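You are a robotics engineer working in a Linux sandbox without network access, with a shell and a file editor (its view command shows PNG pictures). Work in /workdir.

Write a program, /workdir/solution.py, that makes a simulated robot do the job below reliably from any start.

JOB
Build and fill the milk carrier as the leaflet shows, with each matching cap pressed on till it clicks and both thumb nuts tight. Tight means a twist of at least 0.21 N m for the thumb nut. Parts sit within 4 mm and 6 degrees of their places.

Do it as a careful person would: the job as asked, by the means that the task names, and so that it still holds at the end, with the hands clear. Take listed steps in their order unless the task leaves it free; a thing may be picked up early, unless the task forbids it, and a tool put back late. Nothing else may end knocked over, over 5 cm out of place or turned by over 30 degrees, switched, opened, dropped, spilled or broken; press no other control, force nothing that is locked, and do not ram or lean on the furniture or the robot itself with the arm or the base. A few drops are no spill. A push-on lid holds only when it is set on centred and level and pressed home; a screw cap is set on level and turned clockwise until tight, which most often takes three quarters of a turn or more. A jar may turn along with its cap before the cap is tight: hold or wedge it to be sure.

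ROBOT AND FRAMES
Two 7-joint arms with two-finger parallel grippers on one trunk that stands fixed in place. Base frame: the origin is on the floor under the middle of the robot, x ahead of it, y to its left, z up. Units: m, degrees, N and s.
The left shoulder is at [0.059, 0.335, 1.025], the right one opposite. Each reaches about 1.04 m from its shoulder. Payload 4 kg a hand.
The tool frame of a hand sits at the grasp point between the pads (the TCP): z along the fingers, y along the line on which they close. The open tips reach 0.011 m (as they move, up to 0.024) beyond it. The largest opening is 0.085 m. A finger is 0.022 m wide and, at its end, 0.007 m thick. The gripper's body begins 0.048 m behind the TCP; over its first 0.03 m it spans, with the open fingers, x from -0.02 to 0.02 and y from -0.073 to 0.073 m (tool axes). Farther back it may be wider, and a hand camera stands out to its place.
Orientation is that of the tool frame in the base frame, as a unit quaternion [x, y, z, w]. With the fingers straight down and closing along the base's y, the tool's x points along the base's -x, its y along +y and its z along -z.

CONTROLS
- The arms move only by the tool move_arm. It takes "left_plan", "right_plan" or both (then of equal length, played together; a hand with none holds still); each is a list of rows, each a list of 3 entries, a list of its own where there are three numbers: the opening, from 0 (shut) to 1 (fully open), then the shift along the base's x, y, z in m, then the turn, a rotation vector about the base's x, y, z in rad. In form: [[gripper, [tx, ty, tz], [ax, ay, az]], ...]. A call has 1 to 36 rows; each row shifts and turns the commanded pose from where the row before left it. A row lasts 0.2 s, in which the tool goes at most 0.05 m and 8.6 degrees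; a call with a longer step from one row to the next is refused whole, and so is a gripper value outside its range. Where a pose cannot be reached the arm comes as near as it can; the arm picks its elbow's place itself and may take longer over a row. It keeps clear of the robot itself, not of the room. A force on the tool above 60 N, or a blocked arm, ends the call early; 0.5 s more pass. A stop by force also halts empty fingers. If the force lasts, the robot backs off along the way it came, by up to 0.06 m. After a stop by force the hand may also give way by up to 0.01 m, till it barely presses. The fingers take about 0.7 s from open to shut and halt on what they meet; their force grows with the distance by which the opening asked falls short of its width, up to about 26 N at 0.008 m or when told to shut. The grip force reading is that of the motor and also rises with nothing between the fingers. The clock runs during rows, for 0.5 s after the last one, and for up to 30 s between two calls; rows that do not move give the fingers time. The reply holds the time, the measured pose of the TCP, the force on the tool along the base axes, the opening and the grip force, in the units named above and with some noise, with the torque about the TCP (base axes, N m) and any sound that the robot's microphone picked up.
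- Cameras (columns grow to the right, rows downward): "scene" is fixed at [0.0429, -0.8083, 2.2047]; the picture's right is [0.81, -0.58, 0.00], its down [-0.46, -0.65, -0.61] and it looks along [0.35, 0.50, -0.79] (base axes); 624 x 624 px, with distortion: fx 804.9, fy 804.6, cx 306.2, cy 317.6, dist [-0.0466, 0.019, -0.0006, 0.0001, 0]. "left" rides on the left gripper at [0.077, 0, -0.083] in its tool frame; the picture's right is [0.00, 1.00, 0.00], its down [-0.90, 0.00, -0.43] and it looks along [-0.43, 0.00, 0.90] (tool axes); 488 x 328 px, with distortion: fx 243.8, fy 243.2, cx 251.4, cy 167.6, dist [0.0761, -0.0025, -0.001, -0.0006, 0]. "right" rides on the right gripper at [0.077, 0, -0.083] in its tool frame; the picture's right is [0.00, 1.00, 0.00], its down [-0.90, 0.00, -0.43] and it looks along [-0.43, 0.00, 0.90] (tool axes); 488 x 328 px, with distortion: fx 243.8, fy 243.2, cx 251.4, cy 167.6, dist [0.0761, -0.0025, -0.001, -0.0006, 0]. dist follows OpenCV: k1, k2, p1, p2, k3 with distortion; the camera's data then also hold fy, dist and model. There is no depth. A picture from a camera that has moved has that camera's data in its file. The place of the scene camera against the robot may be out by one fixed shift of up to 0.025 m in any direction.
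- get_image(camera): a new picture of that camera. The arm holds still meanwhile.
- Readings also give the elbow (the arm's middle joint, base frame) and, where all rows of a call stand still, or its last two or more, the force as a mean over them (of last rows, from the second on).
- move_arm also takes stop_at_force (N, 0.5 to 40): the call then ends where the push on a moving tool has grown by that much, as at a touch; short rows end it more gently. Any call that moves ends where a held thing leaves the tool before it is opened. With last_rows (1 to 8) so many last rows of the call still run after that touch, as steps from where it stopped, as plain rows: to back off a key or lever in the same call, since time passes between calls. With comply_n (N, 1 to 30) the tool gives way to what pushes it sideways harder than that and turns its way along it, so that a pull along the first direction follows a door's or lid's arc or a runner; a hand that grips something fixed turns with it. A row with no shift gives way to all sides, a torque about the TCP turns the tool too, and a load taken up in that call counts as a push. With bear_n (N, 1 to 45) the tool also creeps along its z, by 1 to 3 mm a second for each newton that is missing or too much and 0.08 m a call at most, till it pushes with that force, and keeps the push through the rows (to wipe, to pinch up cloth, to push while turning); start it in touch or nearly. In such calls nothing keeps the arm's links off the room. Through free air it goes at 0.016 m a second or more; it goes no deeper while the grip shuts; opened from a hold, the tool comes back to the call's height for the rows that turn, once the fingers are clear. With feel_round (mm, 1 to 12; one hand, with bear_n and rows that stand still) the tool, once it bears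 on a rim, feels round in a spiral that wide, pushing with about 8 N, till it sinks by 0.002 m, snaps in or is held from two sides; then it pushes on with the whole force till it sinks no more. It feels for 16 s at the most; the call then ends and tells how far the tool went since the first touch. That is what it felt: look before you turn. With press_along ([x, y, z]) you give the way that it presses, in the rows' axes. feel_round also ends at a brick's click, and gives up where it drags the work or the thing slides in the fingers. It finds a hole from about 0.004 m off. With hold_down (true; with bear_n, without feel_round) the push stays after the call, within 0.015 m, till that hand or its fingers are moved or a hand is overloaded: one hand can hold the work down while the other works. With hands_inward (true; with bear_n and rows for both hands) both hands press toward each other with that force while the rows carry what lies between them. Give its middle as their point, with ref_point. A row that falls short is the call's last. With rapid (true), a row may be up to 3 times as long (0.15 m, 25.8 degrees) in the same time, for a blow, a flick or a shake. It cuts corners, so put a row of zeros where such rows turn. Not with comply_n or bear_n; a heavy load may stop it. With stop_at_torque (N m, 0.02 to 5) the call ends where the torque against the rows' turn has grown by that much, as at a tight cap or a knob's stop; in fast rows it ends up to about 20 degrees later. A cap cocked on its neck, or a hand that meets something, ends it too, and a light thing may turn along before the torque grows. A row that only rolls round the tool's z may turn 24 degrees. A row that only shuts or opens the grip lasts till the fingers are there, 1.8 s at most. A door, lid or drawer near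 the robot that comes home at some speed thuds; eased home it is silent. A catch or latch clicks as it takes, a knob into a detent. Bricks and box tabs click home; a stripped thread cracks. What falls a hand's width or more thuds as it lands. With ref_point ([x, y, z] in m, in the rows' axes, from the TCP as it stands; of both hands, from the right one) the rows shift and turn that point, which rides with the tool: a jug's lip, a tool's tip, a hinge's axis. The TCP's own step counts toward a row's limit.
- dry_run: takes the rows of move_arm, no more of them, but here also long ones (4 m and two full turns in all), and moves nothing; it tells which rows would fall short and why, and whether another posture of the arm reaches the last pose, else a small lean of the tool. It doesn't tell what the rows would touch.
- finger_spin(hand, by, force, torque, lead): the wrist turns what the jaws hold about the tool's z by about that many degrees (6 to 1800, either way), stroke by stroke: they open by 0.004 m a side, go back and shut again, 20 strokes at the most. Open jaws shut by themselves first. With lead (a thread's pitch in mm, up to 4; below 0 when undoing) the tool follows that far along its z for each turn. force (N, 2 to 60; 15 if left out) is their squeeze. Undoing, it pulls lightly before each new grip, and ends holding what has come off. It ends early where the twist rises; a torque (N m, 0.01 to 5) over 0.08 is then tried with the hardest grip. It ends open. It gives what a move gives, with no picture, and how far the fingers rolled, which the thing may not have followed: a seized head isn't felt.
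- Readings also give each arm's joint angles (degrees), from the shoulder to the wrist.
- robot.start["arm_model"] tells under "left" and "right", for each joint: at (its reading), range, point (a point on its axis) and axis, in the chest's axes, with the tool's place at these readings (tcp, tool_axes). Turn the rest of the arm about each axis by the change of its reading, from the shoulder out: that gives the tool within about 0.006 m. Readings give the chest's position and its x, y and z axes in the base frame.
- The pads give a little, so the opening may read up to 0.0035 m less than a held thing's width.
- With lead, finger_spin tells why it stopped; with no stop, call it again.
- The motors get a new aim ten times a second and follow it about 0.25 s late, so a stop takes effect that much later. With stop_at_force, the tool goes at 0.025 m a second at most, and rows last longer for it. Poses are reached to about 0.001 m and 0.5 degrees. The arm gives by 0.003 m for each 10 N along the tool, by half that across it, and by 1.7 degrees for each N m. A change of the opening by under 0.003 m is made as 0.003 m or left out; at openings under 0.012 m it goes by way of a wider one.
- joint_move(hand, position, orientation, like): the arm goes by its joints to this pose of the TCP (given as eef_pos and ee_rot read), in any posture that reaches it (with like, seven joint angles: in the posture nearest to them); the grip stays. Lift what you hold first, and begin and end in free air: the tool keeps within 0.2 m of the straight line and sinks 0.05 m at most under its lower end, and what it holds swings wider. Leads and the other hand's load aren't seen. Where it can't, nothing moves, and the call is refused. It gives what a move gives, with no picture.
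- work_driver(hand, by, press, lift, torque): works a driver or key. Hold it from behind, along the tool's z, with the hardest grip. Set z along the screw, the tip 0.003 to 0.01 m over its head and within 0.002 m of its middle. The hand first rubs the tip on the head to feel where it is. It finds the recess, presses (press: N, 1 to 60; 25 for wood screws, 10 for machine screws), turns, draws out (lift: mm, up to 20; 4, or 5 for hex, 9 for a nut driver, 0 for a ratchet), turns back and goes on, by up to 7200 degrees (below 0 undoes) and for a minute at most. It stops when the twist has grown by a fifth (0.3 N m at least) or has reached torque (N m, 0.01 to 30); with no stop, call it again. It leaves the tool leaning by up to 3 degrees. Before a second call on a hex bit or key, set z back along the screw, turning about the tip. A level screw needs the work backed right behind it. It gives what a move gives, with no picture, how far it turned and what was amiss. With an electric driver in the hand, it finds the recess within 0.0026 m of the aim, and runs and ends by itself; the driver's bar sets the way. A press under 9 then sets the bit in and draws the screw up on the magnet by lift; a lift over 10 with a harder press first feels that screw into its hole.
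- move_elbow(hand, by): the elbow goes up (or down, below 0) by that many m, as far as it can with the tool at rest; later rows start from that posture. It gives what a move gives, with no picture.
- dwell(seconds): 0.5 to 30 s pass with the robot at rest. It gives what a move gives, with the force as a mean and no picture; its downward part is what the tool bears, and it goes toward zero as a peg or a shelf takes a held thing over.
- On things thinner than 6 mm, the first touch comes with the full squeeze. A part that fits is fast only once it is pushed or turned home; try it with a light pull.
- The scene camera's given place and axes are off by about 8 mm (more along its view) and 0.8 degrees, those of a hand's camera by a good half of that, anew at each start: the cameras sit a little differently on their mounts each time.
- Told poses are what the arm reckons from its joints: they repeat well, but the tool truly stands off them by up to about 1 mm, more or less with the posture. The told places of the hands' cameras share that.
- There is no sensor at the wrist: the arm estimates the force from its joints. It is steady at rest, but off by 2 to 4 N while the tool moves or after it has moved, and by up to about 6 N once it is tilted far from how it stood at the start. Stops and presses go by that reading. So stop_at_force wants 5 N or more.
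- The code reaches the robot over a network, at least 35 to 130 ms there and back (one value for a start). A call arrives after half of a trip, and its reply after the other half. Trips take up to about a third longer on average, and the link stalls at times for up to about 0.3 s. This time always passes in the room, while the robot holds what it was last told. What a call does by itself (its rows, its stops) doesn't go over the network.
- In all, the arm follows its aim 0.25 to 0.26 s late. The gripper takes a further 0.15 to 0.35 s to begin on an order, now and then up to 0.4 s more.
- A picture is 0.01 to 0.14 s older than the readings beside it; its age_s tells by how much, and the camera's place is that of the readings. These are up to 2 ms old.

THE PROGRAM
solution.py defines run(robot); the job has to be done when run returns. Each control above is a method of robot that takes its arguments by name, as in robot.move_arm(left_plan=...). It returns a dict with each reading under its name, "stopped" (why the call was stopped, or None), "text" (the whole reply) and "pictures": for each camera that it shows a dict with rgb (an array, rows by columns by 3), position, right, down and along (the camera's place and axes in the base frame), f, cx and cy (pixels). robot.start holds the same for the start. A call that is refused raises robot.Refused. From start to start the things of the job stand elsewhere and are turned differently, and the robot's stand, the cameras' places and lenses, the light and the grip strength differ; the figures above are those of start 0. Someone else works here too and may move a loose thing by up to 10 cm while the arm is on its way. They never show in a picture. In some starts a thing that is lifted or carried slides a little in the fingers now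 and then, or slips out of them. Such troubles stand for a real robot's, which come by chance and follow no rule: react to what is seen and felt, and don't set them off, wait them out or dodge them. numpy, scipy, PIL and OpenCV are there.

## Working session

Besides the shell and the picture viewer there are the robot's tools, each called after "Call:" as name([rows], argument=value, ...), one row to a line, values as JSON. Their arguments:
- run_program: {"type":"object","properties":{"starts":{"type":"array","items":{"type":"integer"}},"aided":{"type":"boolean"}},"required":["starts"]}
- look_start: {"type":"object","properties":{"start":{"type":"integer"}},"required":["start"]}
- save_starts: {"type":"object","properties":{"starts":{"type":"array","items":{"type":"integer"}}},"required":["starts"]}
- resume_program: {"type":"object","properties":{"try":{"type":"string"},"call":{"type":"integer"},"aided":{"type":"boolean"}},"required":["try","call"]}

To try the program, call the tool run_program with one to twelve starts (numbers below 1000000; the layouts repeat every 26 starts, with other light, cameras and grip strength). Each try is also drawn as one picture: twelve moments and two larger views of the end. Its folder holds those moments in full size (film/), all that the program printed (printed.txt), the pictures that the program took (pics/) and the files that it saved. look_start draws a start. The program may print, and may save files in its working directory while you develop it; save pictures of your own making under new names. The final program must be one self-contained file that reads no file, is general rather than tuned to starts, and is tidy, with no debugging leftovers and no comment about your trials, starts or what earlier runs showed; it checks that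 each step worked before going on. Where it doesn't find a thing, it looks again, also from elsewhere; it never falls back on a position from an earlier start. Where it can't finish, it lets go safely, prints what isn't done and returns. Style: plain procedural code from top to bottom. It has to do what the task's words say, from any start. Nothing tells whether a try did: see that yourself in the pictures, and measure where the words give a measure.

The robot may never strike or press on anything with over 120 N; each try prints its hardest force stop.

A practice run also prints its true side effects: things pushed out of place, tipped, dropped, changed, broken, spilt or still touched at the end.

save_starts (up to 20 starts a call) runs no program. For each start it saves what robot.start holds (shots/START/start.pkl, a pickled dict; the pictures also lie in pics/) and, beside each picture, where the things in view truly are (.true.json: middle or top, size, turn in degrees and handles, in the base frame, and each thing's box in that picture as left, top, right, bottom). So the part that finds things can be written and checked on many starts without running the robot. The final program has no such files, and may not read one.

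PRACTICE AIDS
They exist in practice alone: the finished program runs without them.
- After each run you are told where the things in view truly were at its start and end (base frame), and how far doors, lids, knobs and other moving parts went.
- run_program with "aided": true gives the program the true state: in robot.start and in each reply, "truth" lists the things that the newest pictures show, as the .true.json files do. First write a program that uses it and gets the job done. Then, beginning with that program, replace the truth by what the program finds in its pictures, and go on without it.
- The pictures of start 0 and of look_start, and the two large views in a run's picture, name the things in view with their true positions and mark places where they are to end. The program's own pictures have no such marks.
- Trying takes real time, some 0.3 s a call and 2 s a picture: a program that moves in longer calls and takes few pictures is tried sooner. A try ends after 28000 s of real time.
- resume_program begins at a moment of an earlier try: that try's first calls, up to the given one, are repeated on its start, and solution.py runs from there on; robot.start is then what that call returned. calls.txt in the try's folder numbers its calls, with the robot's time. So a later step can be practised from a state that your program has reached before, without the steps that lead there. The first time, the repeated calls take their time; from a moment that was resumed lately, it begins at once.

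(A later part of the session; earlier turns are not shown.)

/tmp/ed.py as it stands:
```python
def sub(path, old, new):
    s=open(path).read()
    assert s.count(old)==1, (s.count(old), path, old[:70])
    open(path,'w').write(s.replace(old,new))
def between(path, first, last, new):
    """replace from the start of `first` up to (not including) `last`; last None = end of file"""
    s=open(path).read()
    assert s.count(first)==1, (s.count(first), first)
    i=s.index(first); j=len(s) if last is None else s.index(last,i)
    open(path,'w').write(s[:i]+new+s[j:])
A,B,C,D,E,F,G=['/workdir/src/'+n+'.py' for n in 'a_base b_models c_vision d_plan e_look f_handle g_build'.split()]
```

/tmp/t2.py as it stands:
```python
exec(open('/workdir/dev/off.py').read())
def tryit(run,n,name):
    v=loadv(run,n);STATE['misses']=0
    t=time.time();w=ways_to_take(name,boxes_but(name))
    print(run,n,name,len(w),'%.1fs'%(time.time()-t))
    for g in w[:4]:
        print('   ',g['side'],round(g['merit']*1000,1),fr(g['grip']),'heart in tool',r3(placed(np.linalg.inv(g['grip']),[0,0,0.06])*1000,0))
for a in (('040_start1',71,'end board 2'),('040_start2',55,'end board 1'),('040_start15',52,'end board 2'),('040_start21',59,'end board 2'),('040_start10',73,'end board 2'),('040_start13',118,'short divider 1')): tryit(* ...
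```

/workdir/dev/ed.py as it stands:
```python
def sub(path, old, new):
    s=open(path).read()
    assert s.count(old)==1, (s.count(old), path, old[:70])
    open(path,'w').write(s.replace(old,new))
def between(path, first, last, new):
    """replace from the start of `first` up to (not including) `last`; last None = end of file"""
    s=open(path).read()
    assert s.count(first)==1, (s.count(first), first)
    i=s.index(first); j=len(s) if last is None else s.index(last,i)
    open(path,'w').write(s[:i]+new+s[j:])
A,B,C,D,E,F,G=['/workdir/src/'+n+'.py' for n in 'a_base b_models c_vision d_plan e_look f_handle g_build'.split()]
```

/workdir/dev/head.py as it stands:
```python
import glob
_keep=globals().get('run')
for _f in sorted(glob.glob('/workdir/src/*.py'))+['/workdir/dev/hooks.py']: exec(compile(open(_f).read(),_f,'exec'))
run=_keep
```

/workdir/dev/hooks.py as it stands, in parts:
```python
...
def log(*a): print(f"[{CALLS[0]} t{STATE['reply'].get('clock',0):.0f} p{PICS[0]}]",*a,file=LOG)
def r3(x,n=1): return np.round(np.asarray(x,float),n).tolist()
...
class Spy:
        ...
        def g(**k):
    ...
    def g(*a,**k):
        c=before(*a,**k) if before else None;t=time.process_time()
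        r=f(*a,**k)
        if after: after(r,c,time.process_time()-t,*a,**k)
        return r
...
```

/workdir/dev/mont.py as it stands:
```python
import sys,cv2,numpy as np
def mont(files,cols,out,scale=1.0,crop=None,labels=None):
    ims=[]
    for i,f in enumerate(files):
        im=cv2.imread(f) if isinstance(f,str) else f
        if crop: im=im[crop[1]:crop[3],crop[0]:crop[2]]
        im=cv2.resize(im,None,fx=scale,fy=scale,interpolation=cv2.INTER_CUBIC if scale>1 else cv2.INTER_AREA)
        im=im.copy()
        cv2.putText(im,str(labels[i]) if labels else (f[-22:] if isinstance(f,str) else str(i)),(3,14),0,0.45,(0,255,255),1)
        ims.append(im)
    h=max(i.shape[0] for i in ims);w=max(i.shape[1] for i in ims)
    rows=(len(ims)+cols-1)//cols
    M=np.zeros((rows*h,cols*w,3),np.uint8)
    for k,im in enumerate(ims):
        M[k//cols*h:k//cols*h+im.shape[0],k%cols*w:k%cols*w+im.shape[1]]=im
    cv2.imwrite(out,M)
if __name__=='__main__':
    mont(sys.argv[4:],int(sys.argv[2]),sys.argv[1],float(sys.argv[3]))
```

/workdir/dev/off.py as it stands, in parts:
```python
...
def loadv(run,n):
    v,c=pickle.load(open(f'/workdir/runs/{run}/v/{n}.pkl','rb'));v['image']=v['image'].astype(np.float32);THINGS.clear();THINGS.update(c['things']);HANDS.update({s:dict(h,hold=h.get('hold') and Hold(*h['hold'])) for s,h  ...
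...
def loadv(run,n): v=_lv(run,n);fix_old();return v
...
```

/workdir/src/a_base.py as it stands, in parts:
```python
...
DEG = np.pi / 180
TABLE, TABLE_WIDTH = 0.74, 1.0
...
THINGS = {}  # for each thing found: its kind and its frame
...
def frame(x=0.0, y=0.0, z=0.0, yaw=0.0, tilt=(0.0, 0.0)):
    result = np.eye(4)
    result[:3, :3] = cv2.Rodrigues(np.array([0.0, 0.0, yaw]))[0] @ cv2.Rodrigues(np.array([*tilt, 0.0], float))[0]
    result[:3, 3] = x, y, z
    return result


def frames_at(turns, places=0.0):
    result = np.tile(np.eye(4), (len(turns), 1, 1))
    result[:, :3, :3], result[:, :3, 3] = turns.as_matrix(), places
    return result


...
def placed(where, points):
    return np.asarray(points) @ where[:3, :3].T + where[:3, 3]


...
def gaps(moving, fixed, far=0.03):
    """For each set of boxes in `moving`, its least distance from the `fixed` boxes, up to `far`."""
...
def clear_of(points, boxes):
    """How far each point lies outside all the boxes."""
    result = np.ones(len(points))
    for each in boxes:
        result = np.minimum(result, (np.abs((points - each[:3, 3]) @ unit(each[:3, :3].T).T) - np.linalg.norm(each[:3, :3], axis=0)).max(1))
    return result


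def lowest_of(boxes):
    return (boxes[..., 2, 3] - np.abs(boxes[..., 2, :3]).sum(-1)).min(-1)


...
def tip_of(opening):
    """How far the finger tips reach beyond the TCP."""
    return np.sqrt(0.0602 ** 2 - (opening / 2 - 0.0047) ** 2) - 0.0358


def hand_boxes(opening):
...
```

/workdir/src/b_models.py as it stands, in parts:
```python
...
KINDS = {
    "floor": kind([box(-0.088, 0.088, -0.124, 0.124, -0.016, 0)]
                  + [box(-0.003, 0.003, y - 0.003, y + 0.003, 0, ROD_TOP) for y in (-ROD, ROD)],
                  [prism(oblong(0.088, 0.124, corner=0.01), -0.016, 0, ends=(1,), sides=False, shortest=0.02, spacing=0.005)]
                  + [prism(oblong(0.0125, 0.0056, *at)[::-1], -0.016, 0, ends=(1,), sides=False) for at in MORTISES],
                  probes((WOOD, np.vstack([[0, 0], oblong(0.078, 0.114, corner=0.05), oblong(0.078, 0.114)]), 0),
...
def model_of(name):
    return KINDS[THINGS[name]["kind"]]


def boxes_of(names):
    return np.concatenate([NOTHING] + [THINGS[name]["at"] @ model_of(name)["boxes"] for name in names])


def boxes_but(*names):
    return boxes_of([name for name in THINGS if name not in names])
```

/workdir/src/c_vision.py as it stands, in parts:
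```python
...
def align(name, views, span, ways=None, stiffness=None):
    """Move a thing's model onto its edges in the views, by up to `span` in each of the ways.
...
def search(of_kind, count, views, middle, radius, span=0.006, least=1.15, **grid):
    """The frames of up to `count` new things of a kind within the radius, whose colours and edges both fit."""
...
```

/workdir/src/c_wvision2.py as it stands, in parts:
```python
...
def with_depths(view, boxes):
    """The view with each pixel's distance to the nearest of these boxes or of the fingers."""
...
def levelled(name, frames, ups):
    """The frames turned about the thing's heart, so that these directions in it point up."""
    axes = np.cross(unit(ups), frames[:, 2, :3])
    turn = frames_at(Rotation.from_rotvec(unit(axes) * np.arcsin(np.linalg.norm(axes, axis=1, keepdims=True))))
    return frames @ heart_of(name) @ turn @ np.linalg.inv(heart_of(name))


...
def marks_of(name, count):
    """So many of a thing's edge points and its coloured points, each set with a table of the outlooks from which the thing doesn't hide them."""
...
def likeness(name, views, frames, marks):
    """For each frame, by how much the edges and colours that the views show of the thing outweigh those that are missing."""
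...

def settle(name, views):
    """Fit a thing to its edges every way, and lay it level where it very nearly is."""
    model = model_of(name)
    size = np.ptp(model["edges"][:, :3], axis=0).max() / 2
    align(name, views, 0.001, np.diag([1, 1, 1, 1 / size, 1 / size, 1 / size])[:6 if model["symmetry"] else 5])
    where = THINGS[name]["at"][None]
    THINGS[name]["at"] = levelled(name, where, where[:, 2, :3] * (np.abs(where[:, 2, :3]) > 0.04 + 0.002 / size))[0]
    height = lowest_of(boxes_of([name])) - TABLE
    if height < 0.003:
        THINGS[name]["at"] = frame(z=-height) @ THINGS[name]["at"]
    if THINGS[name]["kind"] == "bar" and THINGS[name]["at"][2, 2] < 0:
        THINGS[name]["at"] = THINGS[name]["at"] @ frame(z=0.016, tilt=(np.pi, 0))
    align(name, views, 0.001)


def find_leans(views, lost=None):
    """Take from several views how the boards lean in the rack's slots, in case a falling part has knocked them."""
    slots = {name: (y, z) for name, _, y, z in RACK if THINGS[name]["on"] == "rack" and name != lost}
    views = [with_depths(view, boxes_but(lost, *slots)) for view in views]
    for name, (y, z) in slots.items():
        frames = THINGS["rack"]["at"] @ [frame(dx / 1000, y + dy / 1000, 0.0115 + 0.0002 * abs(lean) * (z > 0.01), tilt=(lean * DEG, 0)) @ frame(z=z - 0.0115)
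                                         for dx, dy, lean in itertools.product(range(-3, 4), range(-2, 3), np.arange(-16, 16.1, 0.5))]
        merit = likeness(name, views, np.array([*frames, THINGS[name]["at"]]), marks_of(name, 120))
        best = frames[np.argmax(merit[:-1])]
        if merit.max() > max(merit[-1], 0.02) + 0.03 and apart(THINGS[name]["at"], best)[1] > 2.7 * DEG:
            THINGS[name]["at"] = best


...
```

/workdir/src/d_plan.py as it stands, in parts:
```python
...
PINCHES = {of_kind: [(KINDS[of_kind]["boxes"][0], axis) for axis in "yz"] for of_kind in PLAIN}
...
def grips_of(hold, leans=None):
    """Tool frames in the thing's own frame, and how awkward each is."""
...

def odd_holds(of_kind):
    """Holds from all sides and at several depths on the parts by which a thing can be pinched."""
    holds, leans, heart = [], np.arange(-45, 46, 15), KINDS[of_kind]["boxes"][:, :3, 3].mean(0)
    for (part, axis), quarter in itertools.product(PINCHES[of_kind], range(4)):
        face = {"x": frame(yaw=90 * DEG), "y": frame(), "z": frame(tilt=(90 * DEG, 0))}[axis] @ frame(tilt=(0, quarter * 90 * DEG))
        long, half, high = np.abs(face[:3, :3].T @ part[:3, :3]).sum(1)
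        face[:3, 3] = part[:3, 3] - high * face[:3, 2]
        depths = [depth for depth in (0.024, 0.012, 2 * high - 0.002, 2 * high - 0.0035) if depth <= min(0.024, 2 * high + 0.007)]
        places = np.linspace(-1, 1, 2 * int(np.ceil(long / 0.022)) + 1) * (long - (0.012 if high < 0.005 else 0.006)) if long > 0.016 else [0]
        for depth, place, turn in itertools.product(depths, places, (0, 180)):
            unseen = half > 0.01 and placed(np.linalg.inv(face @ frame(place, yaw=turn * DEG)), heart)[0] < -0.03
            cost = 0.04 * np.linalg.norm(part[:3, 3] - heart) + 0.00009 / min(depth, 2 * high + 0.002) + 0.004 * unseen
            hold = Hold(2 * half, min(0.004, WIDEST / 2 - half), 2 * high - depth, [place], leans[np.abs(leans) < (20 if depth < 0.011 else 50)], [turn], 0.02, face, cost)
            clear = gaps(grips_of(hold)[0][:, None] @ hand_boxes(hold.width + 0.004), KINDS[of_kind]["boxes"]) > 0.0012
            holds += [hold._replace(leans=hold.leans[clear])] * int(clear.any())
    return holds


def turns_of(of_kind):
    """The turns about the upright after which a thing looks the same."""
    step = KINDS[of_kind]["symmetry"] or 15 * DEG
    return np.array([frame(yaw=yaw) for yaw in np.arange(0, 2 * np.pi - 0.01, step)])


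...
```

View /tmp/m.png

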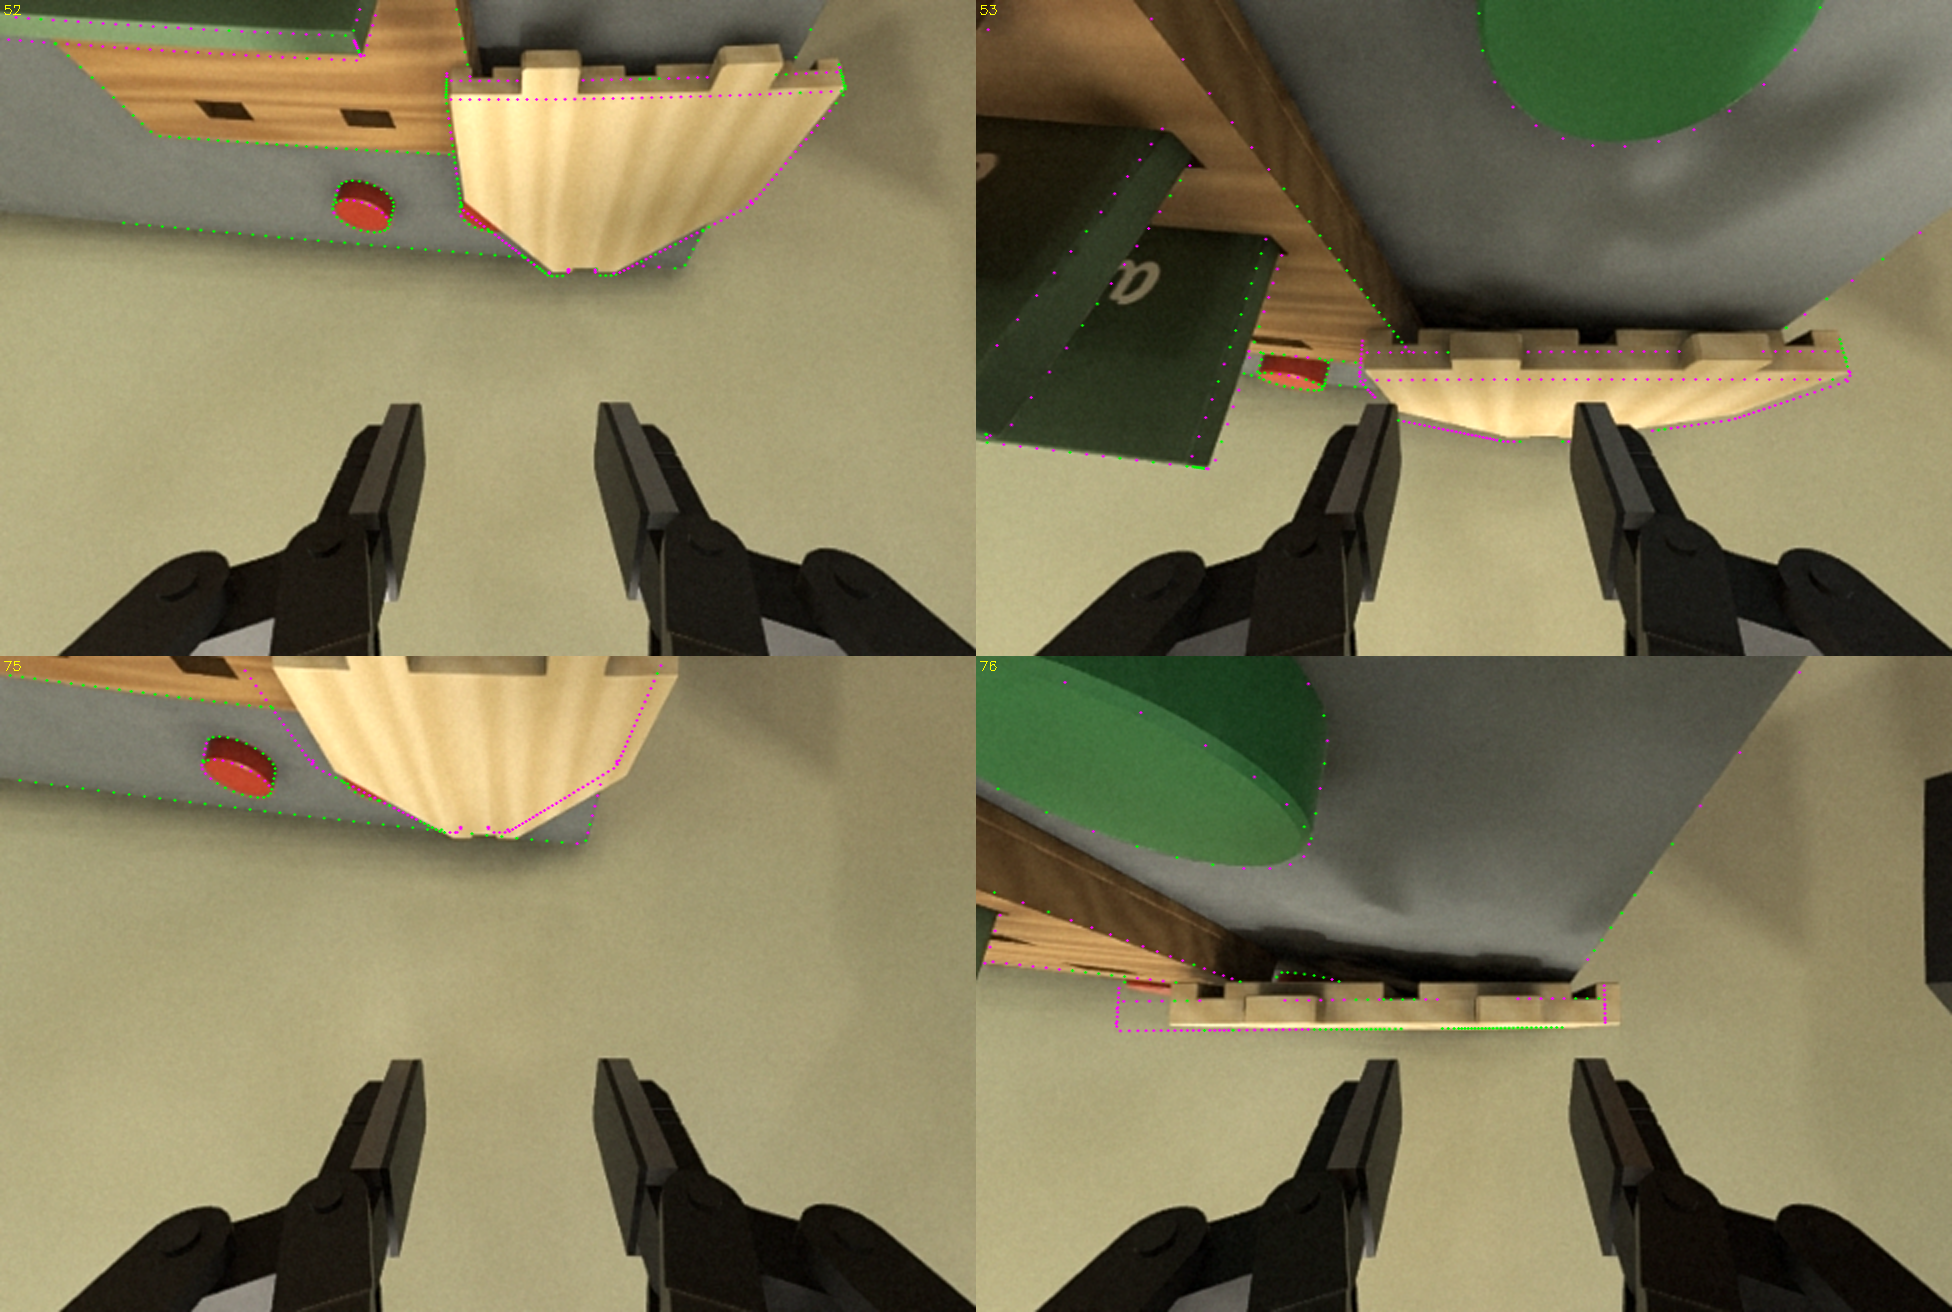

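```bash
cd /workdir && for r in 040_start1 040_start2 040_start21 040_start10 040_start5; do echo "== $r"; grep "TAKE end\|MISS" runs/$r/log.txt | tail -9 | cut -c1-120; for c in $(grep MISS runs/$r/printed.txt | cut -d' ' -f2 | head -4); do grep "^   \[$((c-3)) \|^   \[$((c-2)) " runs/$r/log.txt | cut -c1-200 | sed 's/j\[.*wall ....//'; done; done
```

```text
== 040_start1
[194 t430 p58] TAKE end board 2 left 21.0 grip [-31.6, 0.0, 136.7] rot[179.8, 0.0, 9.4] to [597.4, 90.7, 756.0] rot[-0.0
[226 t519 p70] TAKE end board 2 left 1.6 grip [-40.0, -19.0, -19.2] rot[-58.1, -58.1, -75.7] to pass
[250 t587 p77] TAKE end board 2 left 2.7 grip [-40.0, -19.0, -19.2] rot[-58.1, -58.1, -75.7] to pass
[270 t650 p84] TAKE end board 2 left 3.1 grip [-40.0, -24.5, -19.2] rot[-58.1, -58.1, -75.7] to pass
[296 t719 p91] TAKE end board 2 left 6.5 grip [-40.0, -19.3, -25.0] rot[-46.7, -46.7, -80.9] to pass
[317 t786 p98] TAKE end board 2 left 7.1 grip [-40.0, -23.0, -19.2] rot[-58.1, -58.1, -75.7] to pass
[342 t855 p105] TAKE end board 2 left 3.8 grip [-40.0, -23.0, -19.2] rot[-58.1, -58.1, -75.7] to pass
[364 t921 p112] TAKE end board 2 left 1.6 grip [-40.0, -17.0, -28.3] rot[-35.2, -35.2, -84.9] to pass
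[385 t986 p119] TAKE end board 2 left 4.1 grip [-40.0, -17.0, -33.8] rot[-35.2, -35.2, -84.9] to pass
   [231 t556] move_arm left 10 {'stop_at_force': 8} pos[716.5, 387.4, 801.8] F[-0.6, 1.2, -1.6] op42.9   
   [232 t558] move_arm left 2 {} pos[717.0, 387.2, 803.2] F[-0.2, 1.4, 0.5] op0.0   
   [255 t624] move_arm left 10 {'stop_at_force': 8} pos[708.8, 394.4, 800.7] F[0.5, -0.9, -2.1] op42.9   
   [256 t625] move_arm left 2 {} pos[709.5, 393.9, 803.2] F[0.3, 0.2, 0.8] op0.0   
   [275 t687] move_arm left 10 {'stop_at_force': 8} pos[719.1, 394.1, 807.1] F[0.5, -1.4, 0.4] op43.5   
   [276 t689] move_arm left 2 {} pos[719.1, 394.1, 807.4] F[0.4, -1.4, 0.4] op0.0   
   [301 t756] move_arm left 10 {'stop_at_force': 8} pos[716.6, 386.1, 801.8] F[0.5, -0.2, -1.7] op42.9   
   [302 t758] move_arm left 2 {} pos[716.7, 386.1, 802.1] F[-0.1, 0.1, -2.2] op0.0   
== 040_start2
[92 t173 p30] TAKE end board 2 left 18.1 grip [-43.9, 0.0, 147.9] rot[176.1, 0.0, 37.4] to [610.2, -156.5, 756.0] rot[0.
[114 t214 p37] TAKE end board 2 left 21.4 grip [-39.1, 0.0, 136.7] rot[179.0, 0.0, 18.8] to [610.2, -156.5, 756.0] rot[0
[134 t281 p42] TAKE end board 1 left 20.6 grip [32.7, 0.0, 136.6] rot[179.9, 0.0, 4.7] to [597.7, 25.7, 756.0] rot[-0.0,
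[176 t379 p54] TAKE end board 1 left 1.9 grip [-40.0, -17.0, -13.0] rot[-69.3, -69.3, -69.3] to pass
[200 t449 p61] TAKE end board 1 left 3.5 grip [40.0, -17.0, -13.0] rot[-69.3, -69.3, -69.3] to pass
[266 t608 p71] TAKE end board 1 left 4.9 grip [-40.0, -21.0, -13.0] rot[-69.3, 69.3, 69.3] to pass
[284 t665 p78] TAKE end board 1 left 4.7 grip [-40.0, -17.0, -13.0] rot[-69.3, 69.3, 69.3] to pass
   [181 t416] move_arm left 10 {'stop_at_force': 8} pos[665.0, 303.8, 801.8] F[0.0, 0.8, 1.5] op42.9   
   [182 t418] move_arm left 2 {} pos[665.1, 303.8, 802.3] F[0.1, 0.6, 1.5] op0.0   
   [232 t533] move_arm right 9 {} pos[680.4, 55.8, 934.9] F[3.7, -3.0, 2.5] op30.4   
   [233 t534] move_arm right 11 {'stop_at_force': 8} pos[677.6, 60.2, 930.0] F[1.4, 1.0, 2.0] op30.4  stopped in row 4 (right hand): the force on the t
   [240 t550] move_arm right 10 {'stop_at_force': 8} pos[670.0, 99.8, 911.3] F[0.7, -0.6, 2.0] op30.4   
   [241 t552] move_arm right 2 {} pos[670.0, 99.8, 911.1] F[0.1, 0.9, 0.7] op0.0   
   [302 t735] move_arm right 10 {'stop_at_force': 8} pos[758.1, -138.7, 879.7] F[-0.3, 0.8, -0.2] op30.1   
   [303 t737] move_arm right 2 {} pos[758.1, -138.8, 879.7] F[-0.2, 0.7, -0.3] op0.0   
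== 040_start21
[109 t212 p34] TAKE end board 1 left 18.1 grip [-43.9, 0.0, 147.9] rot[176.1, 0.0, 37.4] to [609.9, 37.8, 756.0] rot[0.0
[130 t252 p41] TAKE end board 1 left 22.3 grip [-31.6, 0.0, 136.7] rot[179.8, 0.0, 9.4] to [609.9, 37.8, 756.0] rot[0.0,
[157 t324 p46] TAKE end board 2 left 20.1 grip [-30.3, 0.0, 136.6] rot[0.0, 177.0, -0.0] to [597.9, 218.6, 756.0] rot[-0
[187 t414 p58] TAKE end board 2 left 2.7 grip [40.0, -17.0, -13.0] rot[-69.3, 69.3, 69.3] to pass
[202 t465 p65] TAKE end board 2 left 2.7 grip [40.0, -17.0, -13.0] rot[-69.3, 69.3, 69.3] to pass
[223 t525 p72] TAKE end board 2 left 5.6 grip [48.1, 0.0, 171.3] rot[166.3, 0.0, -68.9] to [723.1, 141.1, 752.0] rot[0.0
   [207 t501] move_arm left 10 {'stop_at_force': 8} pos[611.7, 573.3, 784.2] F[0.7, -1.3, -2.0] op42.9   
   [208 t502] move_arm left 2 {} pos[611.6, 573.5, 784.5] F[1.3, -0.7, -0.1] op0.0   
== 040_start10
[97 t189 p30] TAKE end board 2 left 18.1 grip [-43.9, 0.0, 147.9] rot[176.1, 0.0, 37.4] to [609.5, -173.9, 756.0] rot[0.
[208 t489 p65] TAKE end board 2 left 1.9 grip [-40.0, -17.0, -13.0] rot[-69.3, 69.3, 69.3] to pass
[229 t550 p72] TAKE end board 2 left 3.3 grip [-40.0, -21.0, -13.0] rot[-69.3, -69.3, -69.3] to pass
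   [213 t526] move_arm left 10 {'stop_at_force': 8} pos[631.6, 327.4, 798.3] F[0.0, 0.2, -0.1] op43.1   
   [214 t527] move_arm left 2 {} pos[631.5, 327.2, 799.4] F[0.6, -0.2, 1.1] op0.0   
== 040_start5
[96 t186 p31] TAKE end board 1 left 18.2 grip [-43.9, 0.0, 147.9] rot[176.1, 0.0, 37.4] to [609.4, -32.8, 756.0] rot[0.0
[120 t233 p38] TAKE end board 1 left 22.3 grip [-31.6, 0.0, 136.7] rot[179.8, 0.0, 9.4] to [609.4, -32.8, 756.0] rot[0.0
[140 t298 p43] TAKE end board 2 left 21.0 grip [-31.6, 0.0, 136.7] rot[179.8, 0.0, 9.4] to [596.2, 148.9, 756.0] rot[-0.
[173 t381 p55] TAKE end board 2 left 2.0 grip [-40.0, -17.0, -13.0] rot[-69.3, -69.3, -69.3] to pass
[231 t549 p65] TAKE end board 2 left 21.0 grip [-31.6, 0.0, 136.7] rot[179.8, 0.0, 9.4] to [596.2, 148.9, 756.0] rot[-0.
```

```bash
cd /workdir && cat dev/off.py dev/t2.py | head -80; sed -n '/^def on_table/,/^def calibrate/p' src/c_vision.py | head -150; ls runs/04[01]_*/set*.pkl | wc -l
```

```text
import sys,os;sys.path.insert(0,'/workdir/dev');os.chdir('/tmp')
exec(open('/workdir/dev/head.py').read())
from mont import mont
class R0: start={}
def ck(run,n): restore(R0,f'/workdir/runs/{run}/ck/{n}.pkl')
def loadv(run,n):
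    v,c=pickle.load(open(f'/workdir/runs/{run}/v/{n}.pkl','rb'));v['image']=v['image'].astype(np.float32);THINGS.clear();THINGS.update(c['things']);HANDS.update({s:dict(h,hold=h.get('hold') and Hold(*h['hold'])) for s,h in c['hands'].items()});STATE.update(c['state']);STATE['reply']={};return v
def top(extra=(),s=900):
    T=np.linalg.inv(THINGS['table']['at']);im=np.full((int(.62*s),int(1.2*s),3),60,np.uint8)
    def draw(B,col):
        for b in B:
            c=(T@b@np.array(list(itertools.product((-1,1),(-1,1),(-1,1),(1,)))).T).T
            cv2.polylines(im,[cv2.convexHull(np.c_[-c[:,1]*s+20,(.6-c[:,0])*s].astype(np.int32))],True,col,1)
    for n,t in THINGS.items(): draw(boxes_of([n])[:4] if t['kind'] in LOOSE else boxes_of([n]),{'red':(0,0,255),'green':(0,255,0)}.get(t.get('paint'),(255,255,255)))
    for B,col in extra: draw(B,col)
    return im
def fix_old():
    for t in THINGS.values(): t.setdefault('on','floor' if t.get('seated') else None);t.setdefault('doubts',0)
_lv=loadv
def loadv(run,n): v=_lv(run,n);fix_old();return v
_ck=ck
def ck(run,n): _ck(run,n);fix_old()
import sys; sys.path.insert(0,'dev')
from fit import *
from mont import mont
cal=pickle.load(open('dev/cal0.pkl','rb'))
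def L(r): return [corrected(s,cal[s['cam']]) for s in pickle.load(open(f'runs/{r}_start0/shots.pkl','rb')) if s['cam']!='scene']
A,B,C=L('005'),L('006'),L('009');M=fingermask()
def fit(views,model,p,reaches=(4,3,2,1.5)):
    p=np.array(p,float)
    for reach in reaches:
        P,T=model(p);obs=[measure(c,P,T,reach,M) for c in views]
        f=lambda p:np.concatenate([((proj(c,model(p)[0])-q)*n).sum(1)[ok] for c,(q,n,ok) in zip(views,obs)])
        r=least_squares(f,p,loss='cauchy',f_scale=reach/5,x_scale=1e-3);p=r.x
    return np.round(p*1000,1),round(np.median(abs(r.fun)),2),len(r.fun)
a=np.linspace(0,2*np.pi,40,endpoint=False)
circ=lambda p:(np.c_[p[0]+p[3]*np.cos(a),p[1]+p[3]*np.sin(a),p[2]+0*a],np.c_[-np.sin(a),np.cos(a),0*a])
if __name__=='__main__':
    print(onz(C[3],[(201/1.1,(550-361)/1.1)],0.756))
    p=onz(C[3],[(201/1.1,(550-361)/1.1)],0.756)[0]
    print('cap',fit([C[3],A[2],A[5],A[6],A[13]]+B[7:13],circ,[p[0],p[1],0.756,0.02]))
    print('nut',fit([C[8],C[9],C[6]],circ,[0.549,-0.106,0.756,0.014]))
    print('nut hole',fit([C[8],C[9]],circ,[0.549,-0.106,0.756,0.0035],(3,2,1.5)))
    print('bottle',fit([C[5],C[6],C[7]],circ,[0.617,-0.241,0.88,0.018]))
    ims=[]
    def side(c,p,w,h,res,step):
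        d=np.array(p)-c['position'];d[2]=0;d/=np.linalg.norm(d);ex=np.array([d[1],-d[0],0])
        return grid(ortho(c,np.array(p)-ex*w/2+[0,0,h],ex,[0,0,-1],w,h+0.01,res),-w/2,-h,res,step)
    s=corrected(pickle.load(open('runs/007_start0/shots.pkl','rb'))[0],cal['left'])
    ims.append(side(C[7],[0.617,-0.241,0.74],0.09,0.155,0.0003,0.01))
    ims.append(side(C[9],[0.549,-0.106,0.74],0.04,0.04,0.0001,0.005))
    ims.append(side(A[11],[0.701,0.1285,0.87],0.04,0.1,0.0002,0.01))
    ims.append(side(A[12],[0.701,0.1285,0.90],0.04,0.07,0.00015,0.01))
    ims.append(grid(ortho(A[4],[0.826-0.025,0.037+0.135,0.756],[1,0,0],[0,-1,0],0.05,0.07,0.00015),-0.025,-0.135,0.00015,0.005))
    H=max(i.shape[0] for i in ims);cv2.imwrite('dev/m1.png',np.hstack([np.pad(i,((0,H-i.shape[0]),(0,4),(0,0))) for i in ims]))
    cv2.imwrite('dev/m2.png',np.hstack([grid(ortho(A[3],[0.751-0.1,0.264+0.1,0.805],[1,0,0],[0,-1,0],0.2,0.2,0.0003),-0.1,-0.1,0.0003,0.01),grid(ortho(A[11],[0.751-0.1,0.264+0.006,0.9],[1,-0.017,0],[0,0,-1],0.2,0.2,0.0003),-0.1,-0.16,0.0003,0.01)]))
def on_table(name):
    """The ways in which a thing can move on the table, each scaled to move its edges by about one unit."""
    model, axes = model_of(name), THINGS[name]["at"][:3, :3]
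    ways = np.kron(np.diag([1, 1 / model["radius"]]), axes)
    return ways[[0, 1, 5] if model["symmetry"] or abs(axes[2, 2]) < 0.95 else [0, 1]]


def align(name, views, span, ways=None, stiffness=None):
    """Move a thing's model onto its edges in the views, by up to `span` in each of the ways.

    Returns the share of its edge points that lie on edges and the uncertainty of each way.
    """
    ways = on_table(name) if ways is None else ways
    stiffness = np.full(len(ways), 0.3 / span) if stiffness is None else stiffness
    start, total = THINGS[name]["at"], np.zeros(len(ways))
    for coarse in (True, False):
        traces = trace_all(views, name, span if coarse else 0.001)
        if not traces:
            return 0.0, np.full(len(ways), span)
        slopes = [np.column_stack([shifts(seen, moved(start, (total + 1e-4 * way) @ ways)) for way in np.eye(len(ways))]) / 1e-4 for seen in traces]
        slope, step = np.vstack(slopes), np.zeros(len(ways))
        if coarse:
            count = min(len(ways), 3)
            steps = int(np.clip(span * np.percentile(np.abs(slope[:, :count]).max(1), 80), 2, 11 if count == 3 else 30))
            grid = np.array(list(itertools.product(np.linspace(-span, span, 2 * steps + 1), repeat=count)), np.float32)
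            merit = np.zeros(len(grid))
            for seen, part in zip(traces, slopes):
                few = slice(None, None, 1 + len(slope) // 500)
                contrast = np.tanh(seen["contrast"][few] / 0.25)
                index = np.clip(4 * grid @ part[few, :count].T.astype(np.float32) + contrast.shape[1] / 2, 0, contrast.shape[1] - 1)
                merit += contrast[np.arange(len(contrast)), index.astype(int)].sum(1)
            step[:count] = grid[np.argmax(merit * (1 - 0.03 * (grid ** 2).sum(1) / span ** 2))]
        for width in (2.5, 2.0) if coarse else (1.5, 1.5):
            place, weight = np.hstack([peaks(seen, part @ step, width) for seen, part in zip(traces, slopes)])
            for _ in range(4):
                trust = weight / (1 + ((place - slope @ step) / (0.3 * width)) ** 2)
                normal = slope.T @ (slope * trust[:, None]) + np.diag(stiffness ** 2)
                step = np.linalg.solve(normal, slope.T @ (trust * place) - stiffness ** 2 * total)
        total = total + step
        set_frame(name, moved(start, total @ ways))
    share = np.mean((weight > 0.3) * (np.abs(place - slope @ step) < 0.8)) * min(1, len(place) / 12)
    return share, 0.5 * np.sqrt(np.diag(np.linalg.inv(normal)))


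def search(of_kind, count, views, middle, radius, span=0.006, least=1.15, **grid):
    """The frames of up to `count` new things of a kind within the radius, whose colours and edges both fit."""
    tried = []
    for where, score in itertools.islice(candidates(of_kind, views, middle, radius, **grid), 2 * count + 4):
        add_thing("trial", of_kind, where)
        share = align("trial", views, span)[0]
        tried.append((score + share, THINGS.pop("trial")["at"]))
    taken, found = boxes_of(movables() if of_kind in LOOSE else []), []
    for merit, where in sorted(tried, key=lambda trial: -trial[0]):
        boxes = where @ KINDS[of_kind]["boxes"]
        if merit > least and len(found) < count and gaps(boxes[None], taken)[0] > -0.006:
            found.append(where)
            taken = np.concatenate([taken, boxes])
    return found


def search_edges(name, views, radius, turn):
    """Look for a known thing around its last place by its edges alone. Returns whether it was found."""
    start, tried = THINGS[name]["at"], []
    grid = np.mgrid[-radius:radius:0.002, -radius:radius:0.002].reshape(2, -1).T
    grid = np.array([frame(x, y) for x, y in grid if np.hypot(x, y) < radius])
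    traces = trace_all(views, name, 0.001)
    few = slice(None, None, 1 + sum(len(seen["points"]) for seen in traces) // 240)
    weights = [np.ones(len(seen["points"][few])) for seen in traces]
    for yaw in np.arange(-turn, turn, 0.003 / model_of(name)["radius"]):
        frames = grid @ start @ frame(yaw=yaw)
        merit = sum(edge_match(seen["view"], frames, seen["points"][few], seen["normal"][few], weight) * weight.sum() for seen, weight in zip(traces, weights))
        tried.append((np.max(merit), frames[np.argmax(merit)]))
    best, most = start, 0.5
    for _, where in sorted(tried, key=lambda trial: -trial[0])[:8]:
        set_frame(name, where)
        share = align(name, views, 0.003)[0]
        if share > most:
            best, most = THINGS[name]["at"], share
    set_frame(name, best)
    return best is not start


def paint_of(name, views):
    """Whether a bottle's label or a cap is red or green; None if the views don't show it."""
    spot = np.array([[*THINGS[name]["at"][:3, 3], 0]])
    samples = model_of(name)["probes"]
    samples = samples[samples[:, 3] == PAINT]
    covers = [cover_map(view, movables([name])) for view in views]
    red, green = (probe(views, covers, samples * [1, 1, 1, colours(paint) / PAINT, 1], spot, True)[0].sum() for paint in ("red", "green"))
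    return "red" if red > 2 * green + 1 else "green" if green > 2 * red + 1 else None


def trace_pads(view, span):
    """The trace of the shut pads, at the depth at which they fit the view best."""
    options = []
    for depth in (0, -span / 2.5, span / 2.5):
        add_thing("pads", "pads", view["tool"] @ PADS @ frame(z=depth))
        options.append((align("pads", [view], span, np.eye(6)[:2])[0], trace(view, "pads", 0.001)))
    del THINGS["pads"]
    return max(options, key=lambda option: option[0])[1]


def calibrate(views):
132
```

```bash
cd /workdir && cat > dev/t4.py <<'EOF'
import sys;ARG=sys.argv[1:]
exec(open('/workdir/dev/off.py').read())
import glob,re
jobs=[]
for run in sorted(glob.glob('/workdir/runs/04[01]_*'))+sorted(glob.glob('/workdir/runs/03[89]_*')):
    seen=set()
    for l in open(run+'/log.txt'):
        m=re.search(r'LOOKED (.*?) True merit (\S+) (\[.*?\]) rot(\[.*?\]) views (\d+) (\d+)',l)
        if m and float(m[2])>0.15:
            p,r=eval(m[3]),eval(m[4]);w=frames_at(Rotation.from_rotvec([np.array(r)*DEG]),np.array(p)/1000)[0]
            key=tuple(np.round(np.array(p)/12))
            if w[2,2]<0.9 and key not in seen: seen.add(key);jobs.append((os.path.basename(run),m[1],w,int(m[5]),int(m[6])))
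for run,name,w,a,b in jobs[int(ARG[0])::2]:
    views=[loadv(run,n) for n in range(a,b+1)]
    THINGS[name].update(at=w,on=None);views=[with_depths(v,boxes_but(name)) for v in views];marks=marks_of(name,250)
    model=model_of(name);size=np.ptp(model["edges"][:, :3], axis=0).max()/2;ways=np.diag([1,1,1,1/size,1/size,1/size])[:6 if model['symmetry'] else 5]
    s0=align(name,views,0.001,ways[:1]*1e-3)[0];THINGS[name]['at']=w;out=[]
    for span in (0.002,0.001,0.001):
        s=align(name,views,span,ways)[0];u=THINGS[name]['at']
    pts=model['edges'][:,:3];d=np.linalg.norm(placed(u,pts)-placed(w,pts),axis=1).max()
    L=likeness(name,views,np.array([w,u]),marks)
    print(run,a,name,'share %.2f -> %.2f'%(s0,s),'like %.3f -> %.3f'%tuple(L),'d %.1f'%(d*1000),'up',r3(w[2,:3],3),r3(u[2,:3],3),'low %.1f'%((lowest_of(boxes_of([name]))-TABLE)*1000),flush=True)
EOF
export OMP_NUM_THREADS=1; (timeout 200 python3 dev/t4.py 0 > /tmp/a0.txt 2>&1 &) ; timeout 200 python3 dev/t4.py 1 > /tmp/a1.txt 2>&1; sleep 3; cat /tmp/a0.txt /tmp/a1.txt | sort | cut -c1-170
```

```text
038_start162 144 nut 2 share 0.81 -> 0.81 like 0.236 -> 0.234 d 0.4 up [0.478, 0.51, 0.715] [0.472, 0.516, 0.715] low -0.3
038_start163 53 end board 2 share 0.70 -> 0.72 like 0.230 -> 0.217 d 1.9 up [0.306, -0.934, -0.184] [0.314, -0.929, -0.196] low 13.5
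038_start167 117 nut 2 share 0.86 -> 0.86 like 0.249 -> 0.247 d 0.1 up [0.6, 0.197, 0.775] [0.6, 0.197, 0.775] low 0.1
040_start0 44 long divider share 0.75 -> 0.76 like 0.260 -> 0.261 d 0.7 up [-0.001, 0.714, 0.701] [-0.007, 0.714, 0.701] low 16.0
040_start0 61 side board 2 share 0.89 -> 0.89 like 0.246 -> 0.249 d 0.2 up [-0.0, 0.0, -1.0] [-0.001, 0.001, -1.0] low 19.2
040_start0 70 side board 2 share 0.87 -> 0.88 like 0.265 -> 0.278 d 0.5 up [-0.0, -0.0, -1.0] [0.002, 0.001, -1.0] low -0.5
040_start0 89 side board 2 share 0.82 -> 0.85 like 0.290 -> 0.343 d 3.9 up [-0.0, 1.0, -0.0] [-0.014, 1.0, 0.015] low -3.8
040_start1 48 end board 1 share 0.83 -> 0.84 like 0.260 -> 0.279 d 1.1 up [0.001, 0.549, 0.836] [-0.009, 0.549, 0.836] low 17.0
040_start1 61 end board 2 share 0.72 -> 0.74 like 0.201 -> 0.270 d 7.4 up [-0.0, -0.979, -0.206] [0.049, -0.977, -0.205] low -4.4
040_start1 73 end board 2 share 0.68 -> 0.77 like 0.173 -> 0.288 d 9.1 up [-0.001, -0.979, -0.203] [0.059, -0.977, -0.203] low -5.4
040_start10 33 end board 2 share 0.83 -> 0.83 like 0.313 -> 0.314 d 1.8 up [-0.0, -0.993, -0.115] [0.019, -0.993, -0.114] low 8.7
040_start10 61 end board 2 share 0.50 -> 0.75 like 0.184 -> 0.230 d 9.3 up [-0.0, -0.979, -0.206] [0.0, -0.995, -0.098] low 9.1
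040_start13 108 short divider 1 share 0.74 -> 0.88 like 0.375 -> 0.383 d 3.0 up [-0.078, 0.89, 0.449] [-0.078, 0.89, 0.449] low -2.8
040_start13 113 short divider 1 share 0.85 -> 0.86 like 0.397 -> 0.419 d 1.4 up [-0.0, -1.0, -0.0] [-0.002, -1.0, 0.004] low -1.3
040_start13 120 short divider 1 share 0.76 -> 0.75 like 0.343 -> 0.346 d 1.2 up [-0.0, -1.0, -0.0] [-0.006, -1.0, 0.011] low -1.2
040_start13 51 long divider share 0.86 -> 0.89 like 0.244 -> 0.265 d 2.6 up [0.0, -0.636, 0.772] [0.01, -0.64, 0.768] low -2.4
040_start13 68 side board 1 share 0.92 -> 0.92 like 0.393 -> 0.395 d 0.1 up [0.001, 0.578, 0.816] [-0.0, 0.578, 0.816] low 16.9
040_start15 30 end board 2 share 0.67 -> 0.75 like 0.249 -> 0.288 d 3.0 up [0.2, -0.98, -0.0] [0.2, -0.98, -0.005] low -2.2
040_start15 40 end board 2 share 0.55 -> 0.75 like 0.140 -> 0.304 d 5.6 up [0.14, -0.99, 0.0] [0.14, -0.99, -0.007] low -4.5
040_start2 45 end board 1 share 0.68 -> 0.78 like 0.227 -> 0.271 d 5.0 up [-0.001, -0.974, -0.228] [0.037, -0.973, -0.227] low -2.6
040_start21 54 end board 2 share 0.59 -> 0.65 like 0.162 -> 0.226 d 3.7 up [-0.119, -0.983, -0.141] [-0.118, -0.983, -0.142] low -3.6
040_start3 37 end board 1 share 0.79 -> 0.79 like 0.236 -> 0.235 d 0.4 up [-0.0, 0.542, 0.84] [-0.003, 0.542, 0.841] low 17.5
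040_start4 157 side board 2 share 0.75 -> 0.81 like 0.286 -> 0.417 d 4.7 up [0.0, 1.0, -0.0] [0.017, 1.0, -0.024] low -4.5
040_start4 162 side board 2 share 0.83 -> 0.93 like 0.317 -> 0.410 d 3.5 up [-0.001, 1.0, 0.0] [0.006, 1.0, -0.022] low -3.4
040_start4 167 side board 2 share 0.60 -> 0.80 like 0.228 -> 0.381 d 7.9 up [0.075, 0.995, -0.064] [0.079, 0.995, -0.064] low -7.7
040_start4 172 side board 2 share 0.66 -> 0.78 like 0.348 -> 0.420 d 8.0 up [-0.0, 0.987, -0.161] [0.039, 0.985, -0.166] low -7.8
040_start4 177 side board 2 share 0.66 -> 0.74 like 0.237 -> 0.353 d 7.9 up [0.0, 0.983, -0.182] [0.024, 0.983, -0.184] low -7.7
040_start4 187 side board 2 share 0.74 -> 0.79 like 0.295 -> 0.370 d 4.2 up [-0.001, 1.0, 0.0] [0.012, 1.0, -0.021] low -4.0
040_start4 61 side board 2 share 0.81 -> 0.78 like 0.303 -> 0.386 d 2.5 up [0.001, -0.591, 0.807] [-0.001, -0.571, 0.821] low 15.0
040_start4 71 side board 2 share 0.83 -> 0.85 like 0.446 -> 0.447 d 0.3 up [0.0, 0.613, 0.79] [0.003, 0.613, 0.79] low 13.5
040_start4 99 side board 2 share 0.90 -> 0.89 like 0.348 -> 0.349 d 0.3 up [-0.001, 1.0, 0.0] [-0.002, 1.0, -0.004] low 16.9
040_start5 46 end board 2 share 0.66 -> 0.75 like 0.253 -> 0.273 d 2.9 up [-0.0, -0.977, -0.215] [0.009, -0.977, -0.214] low -2.2
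040_start5 95 side board 1 share 0.88 -> 0.88 like 0.243 -> 0.243 d 0.1 up [0.0, -0.17, -0.985] [0.001, -0.169, -0.986] low 4.5
040_start8 34 end board 1 share 0.65 -> 0.68 like 0.189 -> 0.204 d 2.0 up [0.0, -0.592, 0.806] [-0.002, -0.592, 0.806] low 1.6
040_start9 102 short divider 2 share 0.94 -> 0.98 like 0.370 -> 0.399 d 1.2 up [-0.001, 1.0, -0.0] [-0.001, 0.999, 0.04] low 15.6
040_start9 107 short divider 2 share 0.94 -> 0.96 like 0.359 -> 0.378 d 1.3 up [-0.001, 1.0, -0.0] [0.001, 0.999, 0.039] low 16.1
040_start9 117 short divider 2 share 0.92 -> 0.96 like 0.377 -> 0.405 d 1.6 up [-0.001, 1.0, -0.0] [-0.0, 0.999, 0.049] low 15.5
040_start9 87 short divider 2 share 0.95 -> 0.99 like 0.342 -> 0.336 d 1.2 up [0.001, 1.0, 0.0] [0.002, 0.999, 0.036] low 15.8
040_start9 97 short divider 2 share 0.97 -> 0.98 like 0.352 -> 0.356 d 1.2 up [-0.0, 1.0, -0.0] [0.002, 0.999, 0.035] low 16.2
041_start15 30 end board 2 share 0.65 -> 0.77 like 0.237 -> 0.284 d 3.2 up [0.203, -0.979, 0.0] [0.202, -0.979, -0.005] low -2.5
041_start15 40 end board 2 share 0.55 -> 0.71 like 0.137 -> 0.289 d 5.5 up [0.14, -0.99, 0.0] [0.141, -0.99, -0.005] low -4.4
041_start15 86 end board 2 share 0.65 -> 0.75 like 0.144 -> 0.274 d 5.7 up [0.134, -0.987, -0.092] [0.134, -0.987, -0.091] low -4.8
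```

```bash
cd /workdir && cat > /tmp/e.py <<'EOF'
exec(open('/workdir/dev/ed.py').read())
H='/workdir/src/c_wvision2.py'
between(H,'def settle(name, views):','def find_leans(','''def settle(name, views):
    """Fit a thing to its edges every way. Where it very nearly lies flat on one of its faces, and on the table, it is taken to do so."""
    model = model_of(name)
    size = np.ptp(model["edges"][:, :3], axis=0).max() / 2
    for span in (0.002, 0.001, 0.001):
        align(name, views, span, np.diag([1, 1, 1, 1 / size, 1 / size, 1 / size])[:6 if model["symmetry"] else 5])
    where = THINGS[name]["at"][None]
    ups = where[:, 2, :3] * (np.abs(where[:, 2, :3]) > (0.04 if where[0, 2, 2] > 0.9 else 0.02) + 0.002 / size)
    if np.count_nonzero(ups) == 1 or not model["symmetry"]:
        THINGS[name]["at"] = levelled(name, where, ups)[0]
        height = lowest_of(boxes_of([name])) - TABLE
        if height < 0.003:
            THINGS[name]["at"] = frame(z=-height) @ THINGS[name]["at"]
    if THINGS[name]["kind"] == "bar" and THINGS[name]["at"][2, 2] < 0:
        THINGS[name]["at"] = THINGS[name]["at"] @ frame(z=0.016, tilt=(np.pi, 0))
    align(name, views, 0.001)


''')
sub(D,'''            clear = gaps(grips_of(hold)[0][:, None] @ hand_boxes(hold.width + 0.004), KINDS[of_kind]["boxes"]) > 0.0012
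            holds += [hold._replace(leans=hold.leans[clear])] * int(clear.any())
''','''            grips = grips_of(hold)[0]
            clear = gaps(grips[:, None] @ hand_boxes(hold.width + 0.004), boxes) > 0.0012
            bitten = (clear_of(np.concatenate([placed(grip @ frame(z=tip_of(hold.width)), pad) for grip in grips]), boxes) < 0).reshape(len(grips), -1).sum(1)
            good = clear & (bitten * 0.0015 ** 2 > 0.00004)
            holds += [hold._replace(leans=hold.leans[good])] * int(good.any())
''')
sub(D,'''    holds, leans, heart = [], np.arange(-45, 46, 15), KINDS[of_kind]["boxes"][:, :3, 3].mean(0)
''','''    holds, leans, boxes = [], np.arange(-45, 46, 15), KINDS[of_kind]["boxes"]
    heart, pad = boxes[:, :3, 3].mean(0), np.mgrid[-0.0105:0.011:0.0015, 0:1, -0.01425:0:0.0015].reshape(3, -1).T
''')
sub(D,'''    """Holds from all sides and at several depths on the parts by which a thing can be pinched."""''','''    """Holds from all sides and at several depths on the parts by which a thing can be pinched, as far as the pads get enough of it between them."""''')
EOF
python3 /tmp/e.py && cat > /tmp/t.py <<'EOF'
exec(open('/workdir/dev/off.py').read())
new=odd_holds
src=open('/workdir/bak/src_041/d_plan.py').read();exec(src[src.index('def odd_holds'):src.index('def turns_of')]);old=odd_holds
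for k in PINCHES:
    t=time.process_time();a=new(k);t=time.process_time()-t;b=old(k)
    print(k,len(b),sum(len(h.leans) for h in b),'->',len(a),sum(len(h.leans) for h in a),'%.1fs'%t)
for h in new('end board'):
    if abs(h.width-0.023)<1e-4 and h.face[0,3]>0: print([r3(g[:3,3]*1000) for g in grips_of(h)[0]],h.leans,h.turns,round(h.cost*1000,1))
for h in new('short divider')[:60]:
    if h.width>0.02 and h.turns==[0]: print(r3(h.face[:3,2]),round(h.height*1000,1),r3(np.array(h.places)*1000),h.leans,round(h.cost*1000,1))
EOF
OMP_NUM_THREADS=1 python3 /tmp/t.py
```

```text
long divider 228 1280 -> 228 1280 0.2s
side board 228 1280 -> 228 1280 0.2s
short divider 188 1092 -> 188 980 0.2s
bar 380 2512 -> 380 2512 0.4s
end board 232 1164 -> 226 1006 0.8s
block 188 1316 -> 188 1316 0.2s
bottle 88 594 -> 88 594 0.3s
cap 84 588 -> 84 588 0.1s
nut 48 288 -> 48 288 0.1s
[[40.0, 19.0, -19.2], [40.0, 17.0, -13.0]] [-15   0] [0] 15.2
[[40.0, 17.0, -13.0], [40.0, 19.0, -19.2]] [ 0 15] [180] 11.2
[[40.0, 21.0, -13.0]] [0] [0] 18.9
[[40.0, 21.0, -13.0]] [0] [180] 14.9
[[40.0, 22.5, -13.0]] [0] [0] 21.5
[[40.0, 22.5, -13.0]] [0] [180] 17.5
[[40.0, -12.0, -28.3], [40.0, -6.2, -28.0], [40.0, 0.0, -26.0], [40.0, 6.2, -28.0], [40.0, 12.0, -28.3]] [-30 -15   0  15  30] [0] 7.4
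[[40.0, 12.0, -28.3], [40.0, 6.2, -28.0], [40.0, 0.0, -26.0], [40.0, -6.2, -28.0], [40.0, -12.0, -28.3]] [-30 -15   0  15  30] [180] 7.4
[[40.0, -12.0, -28.3], [40.0, -6.2, -28.0], [40.0, 0.0, -26.0], [40.0, 6.2, -28.0], [40.0, 12.0, -28.3]] [-30 -15   0  15  30] [0] 7.4
[[40.0, 12.0, -28.3], [40.0, 6.2, -28.0], [40.0, 0.0, -26.0], [40.0, -6.2, -28.0], [40.0, -12.0, -28.3]] [-30 -15   0  15  30] [180] 7.4
[[40.0, -6.2, -29.5], [40.0, 0.0, -27.5], [40.0, 6.2, -29.5]] [-15   0  15] [0] 7.7
[[40.0, 6.2, -29.5], [40.0, 0.0, -27.5], [40.0, -6.2, -29.5]] [-15   0  15] [180] 7.7
[[40.0, -17.0, -13.0], [40.0, -19.0, -19.2]] [ 0 15] [0] 11.2
[[40.0, -19.0, -19.2], [40.0, -17.0, -13.0]] [-15   0] [180] 15.2
[[40.0, -21.0, -13.0]] [0] [0] 14.9
[[40.0, -21.0, -13.0]] [0] [180] 18.9
[[40.0, -22.5, -13.0]] [0] [0] 17.5
[[40.0, -22.5, -13.0]] [0] [180] 21.5
```

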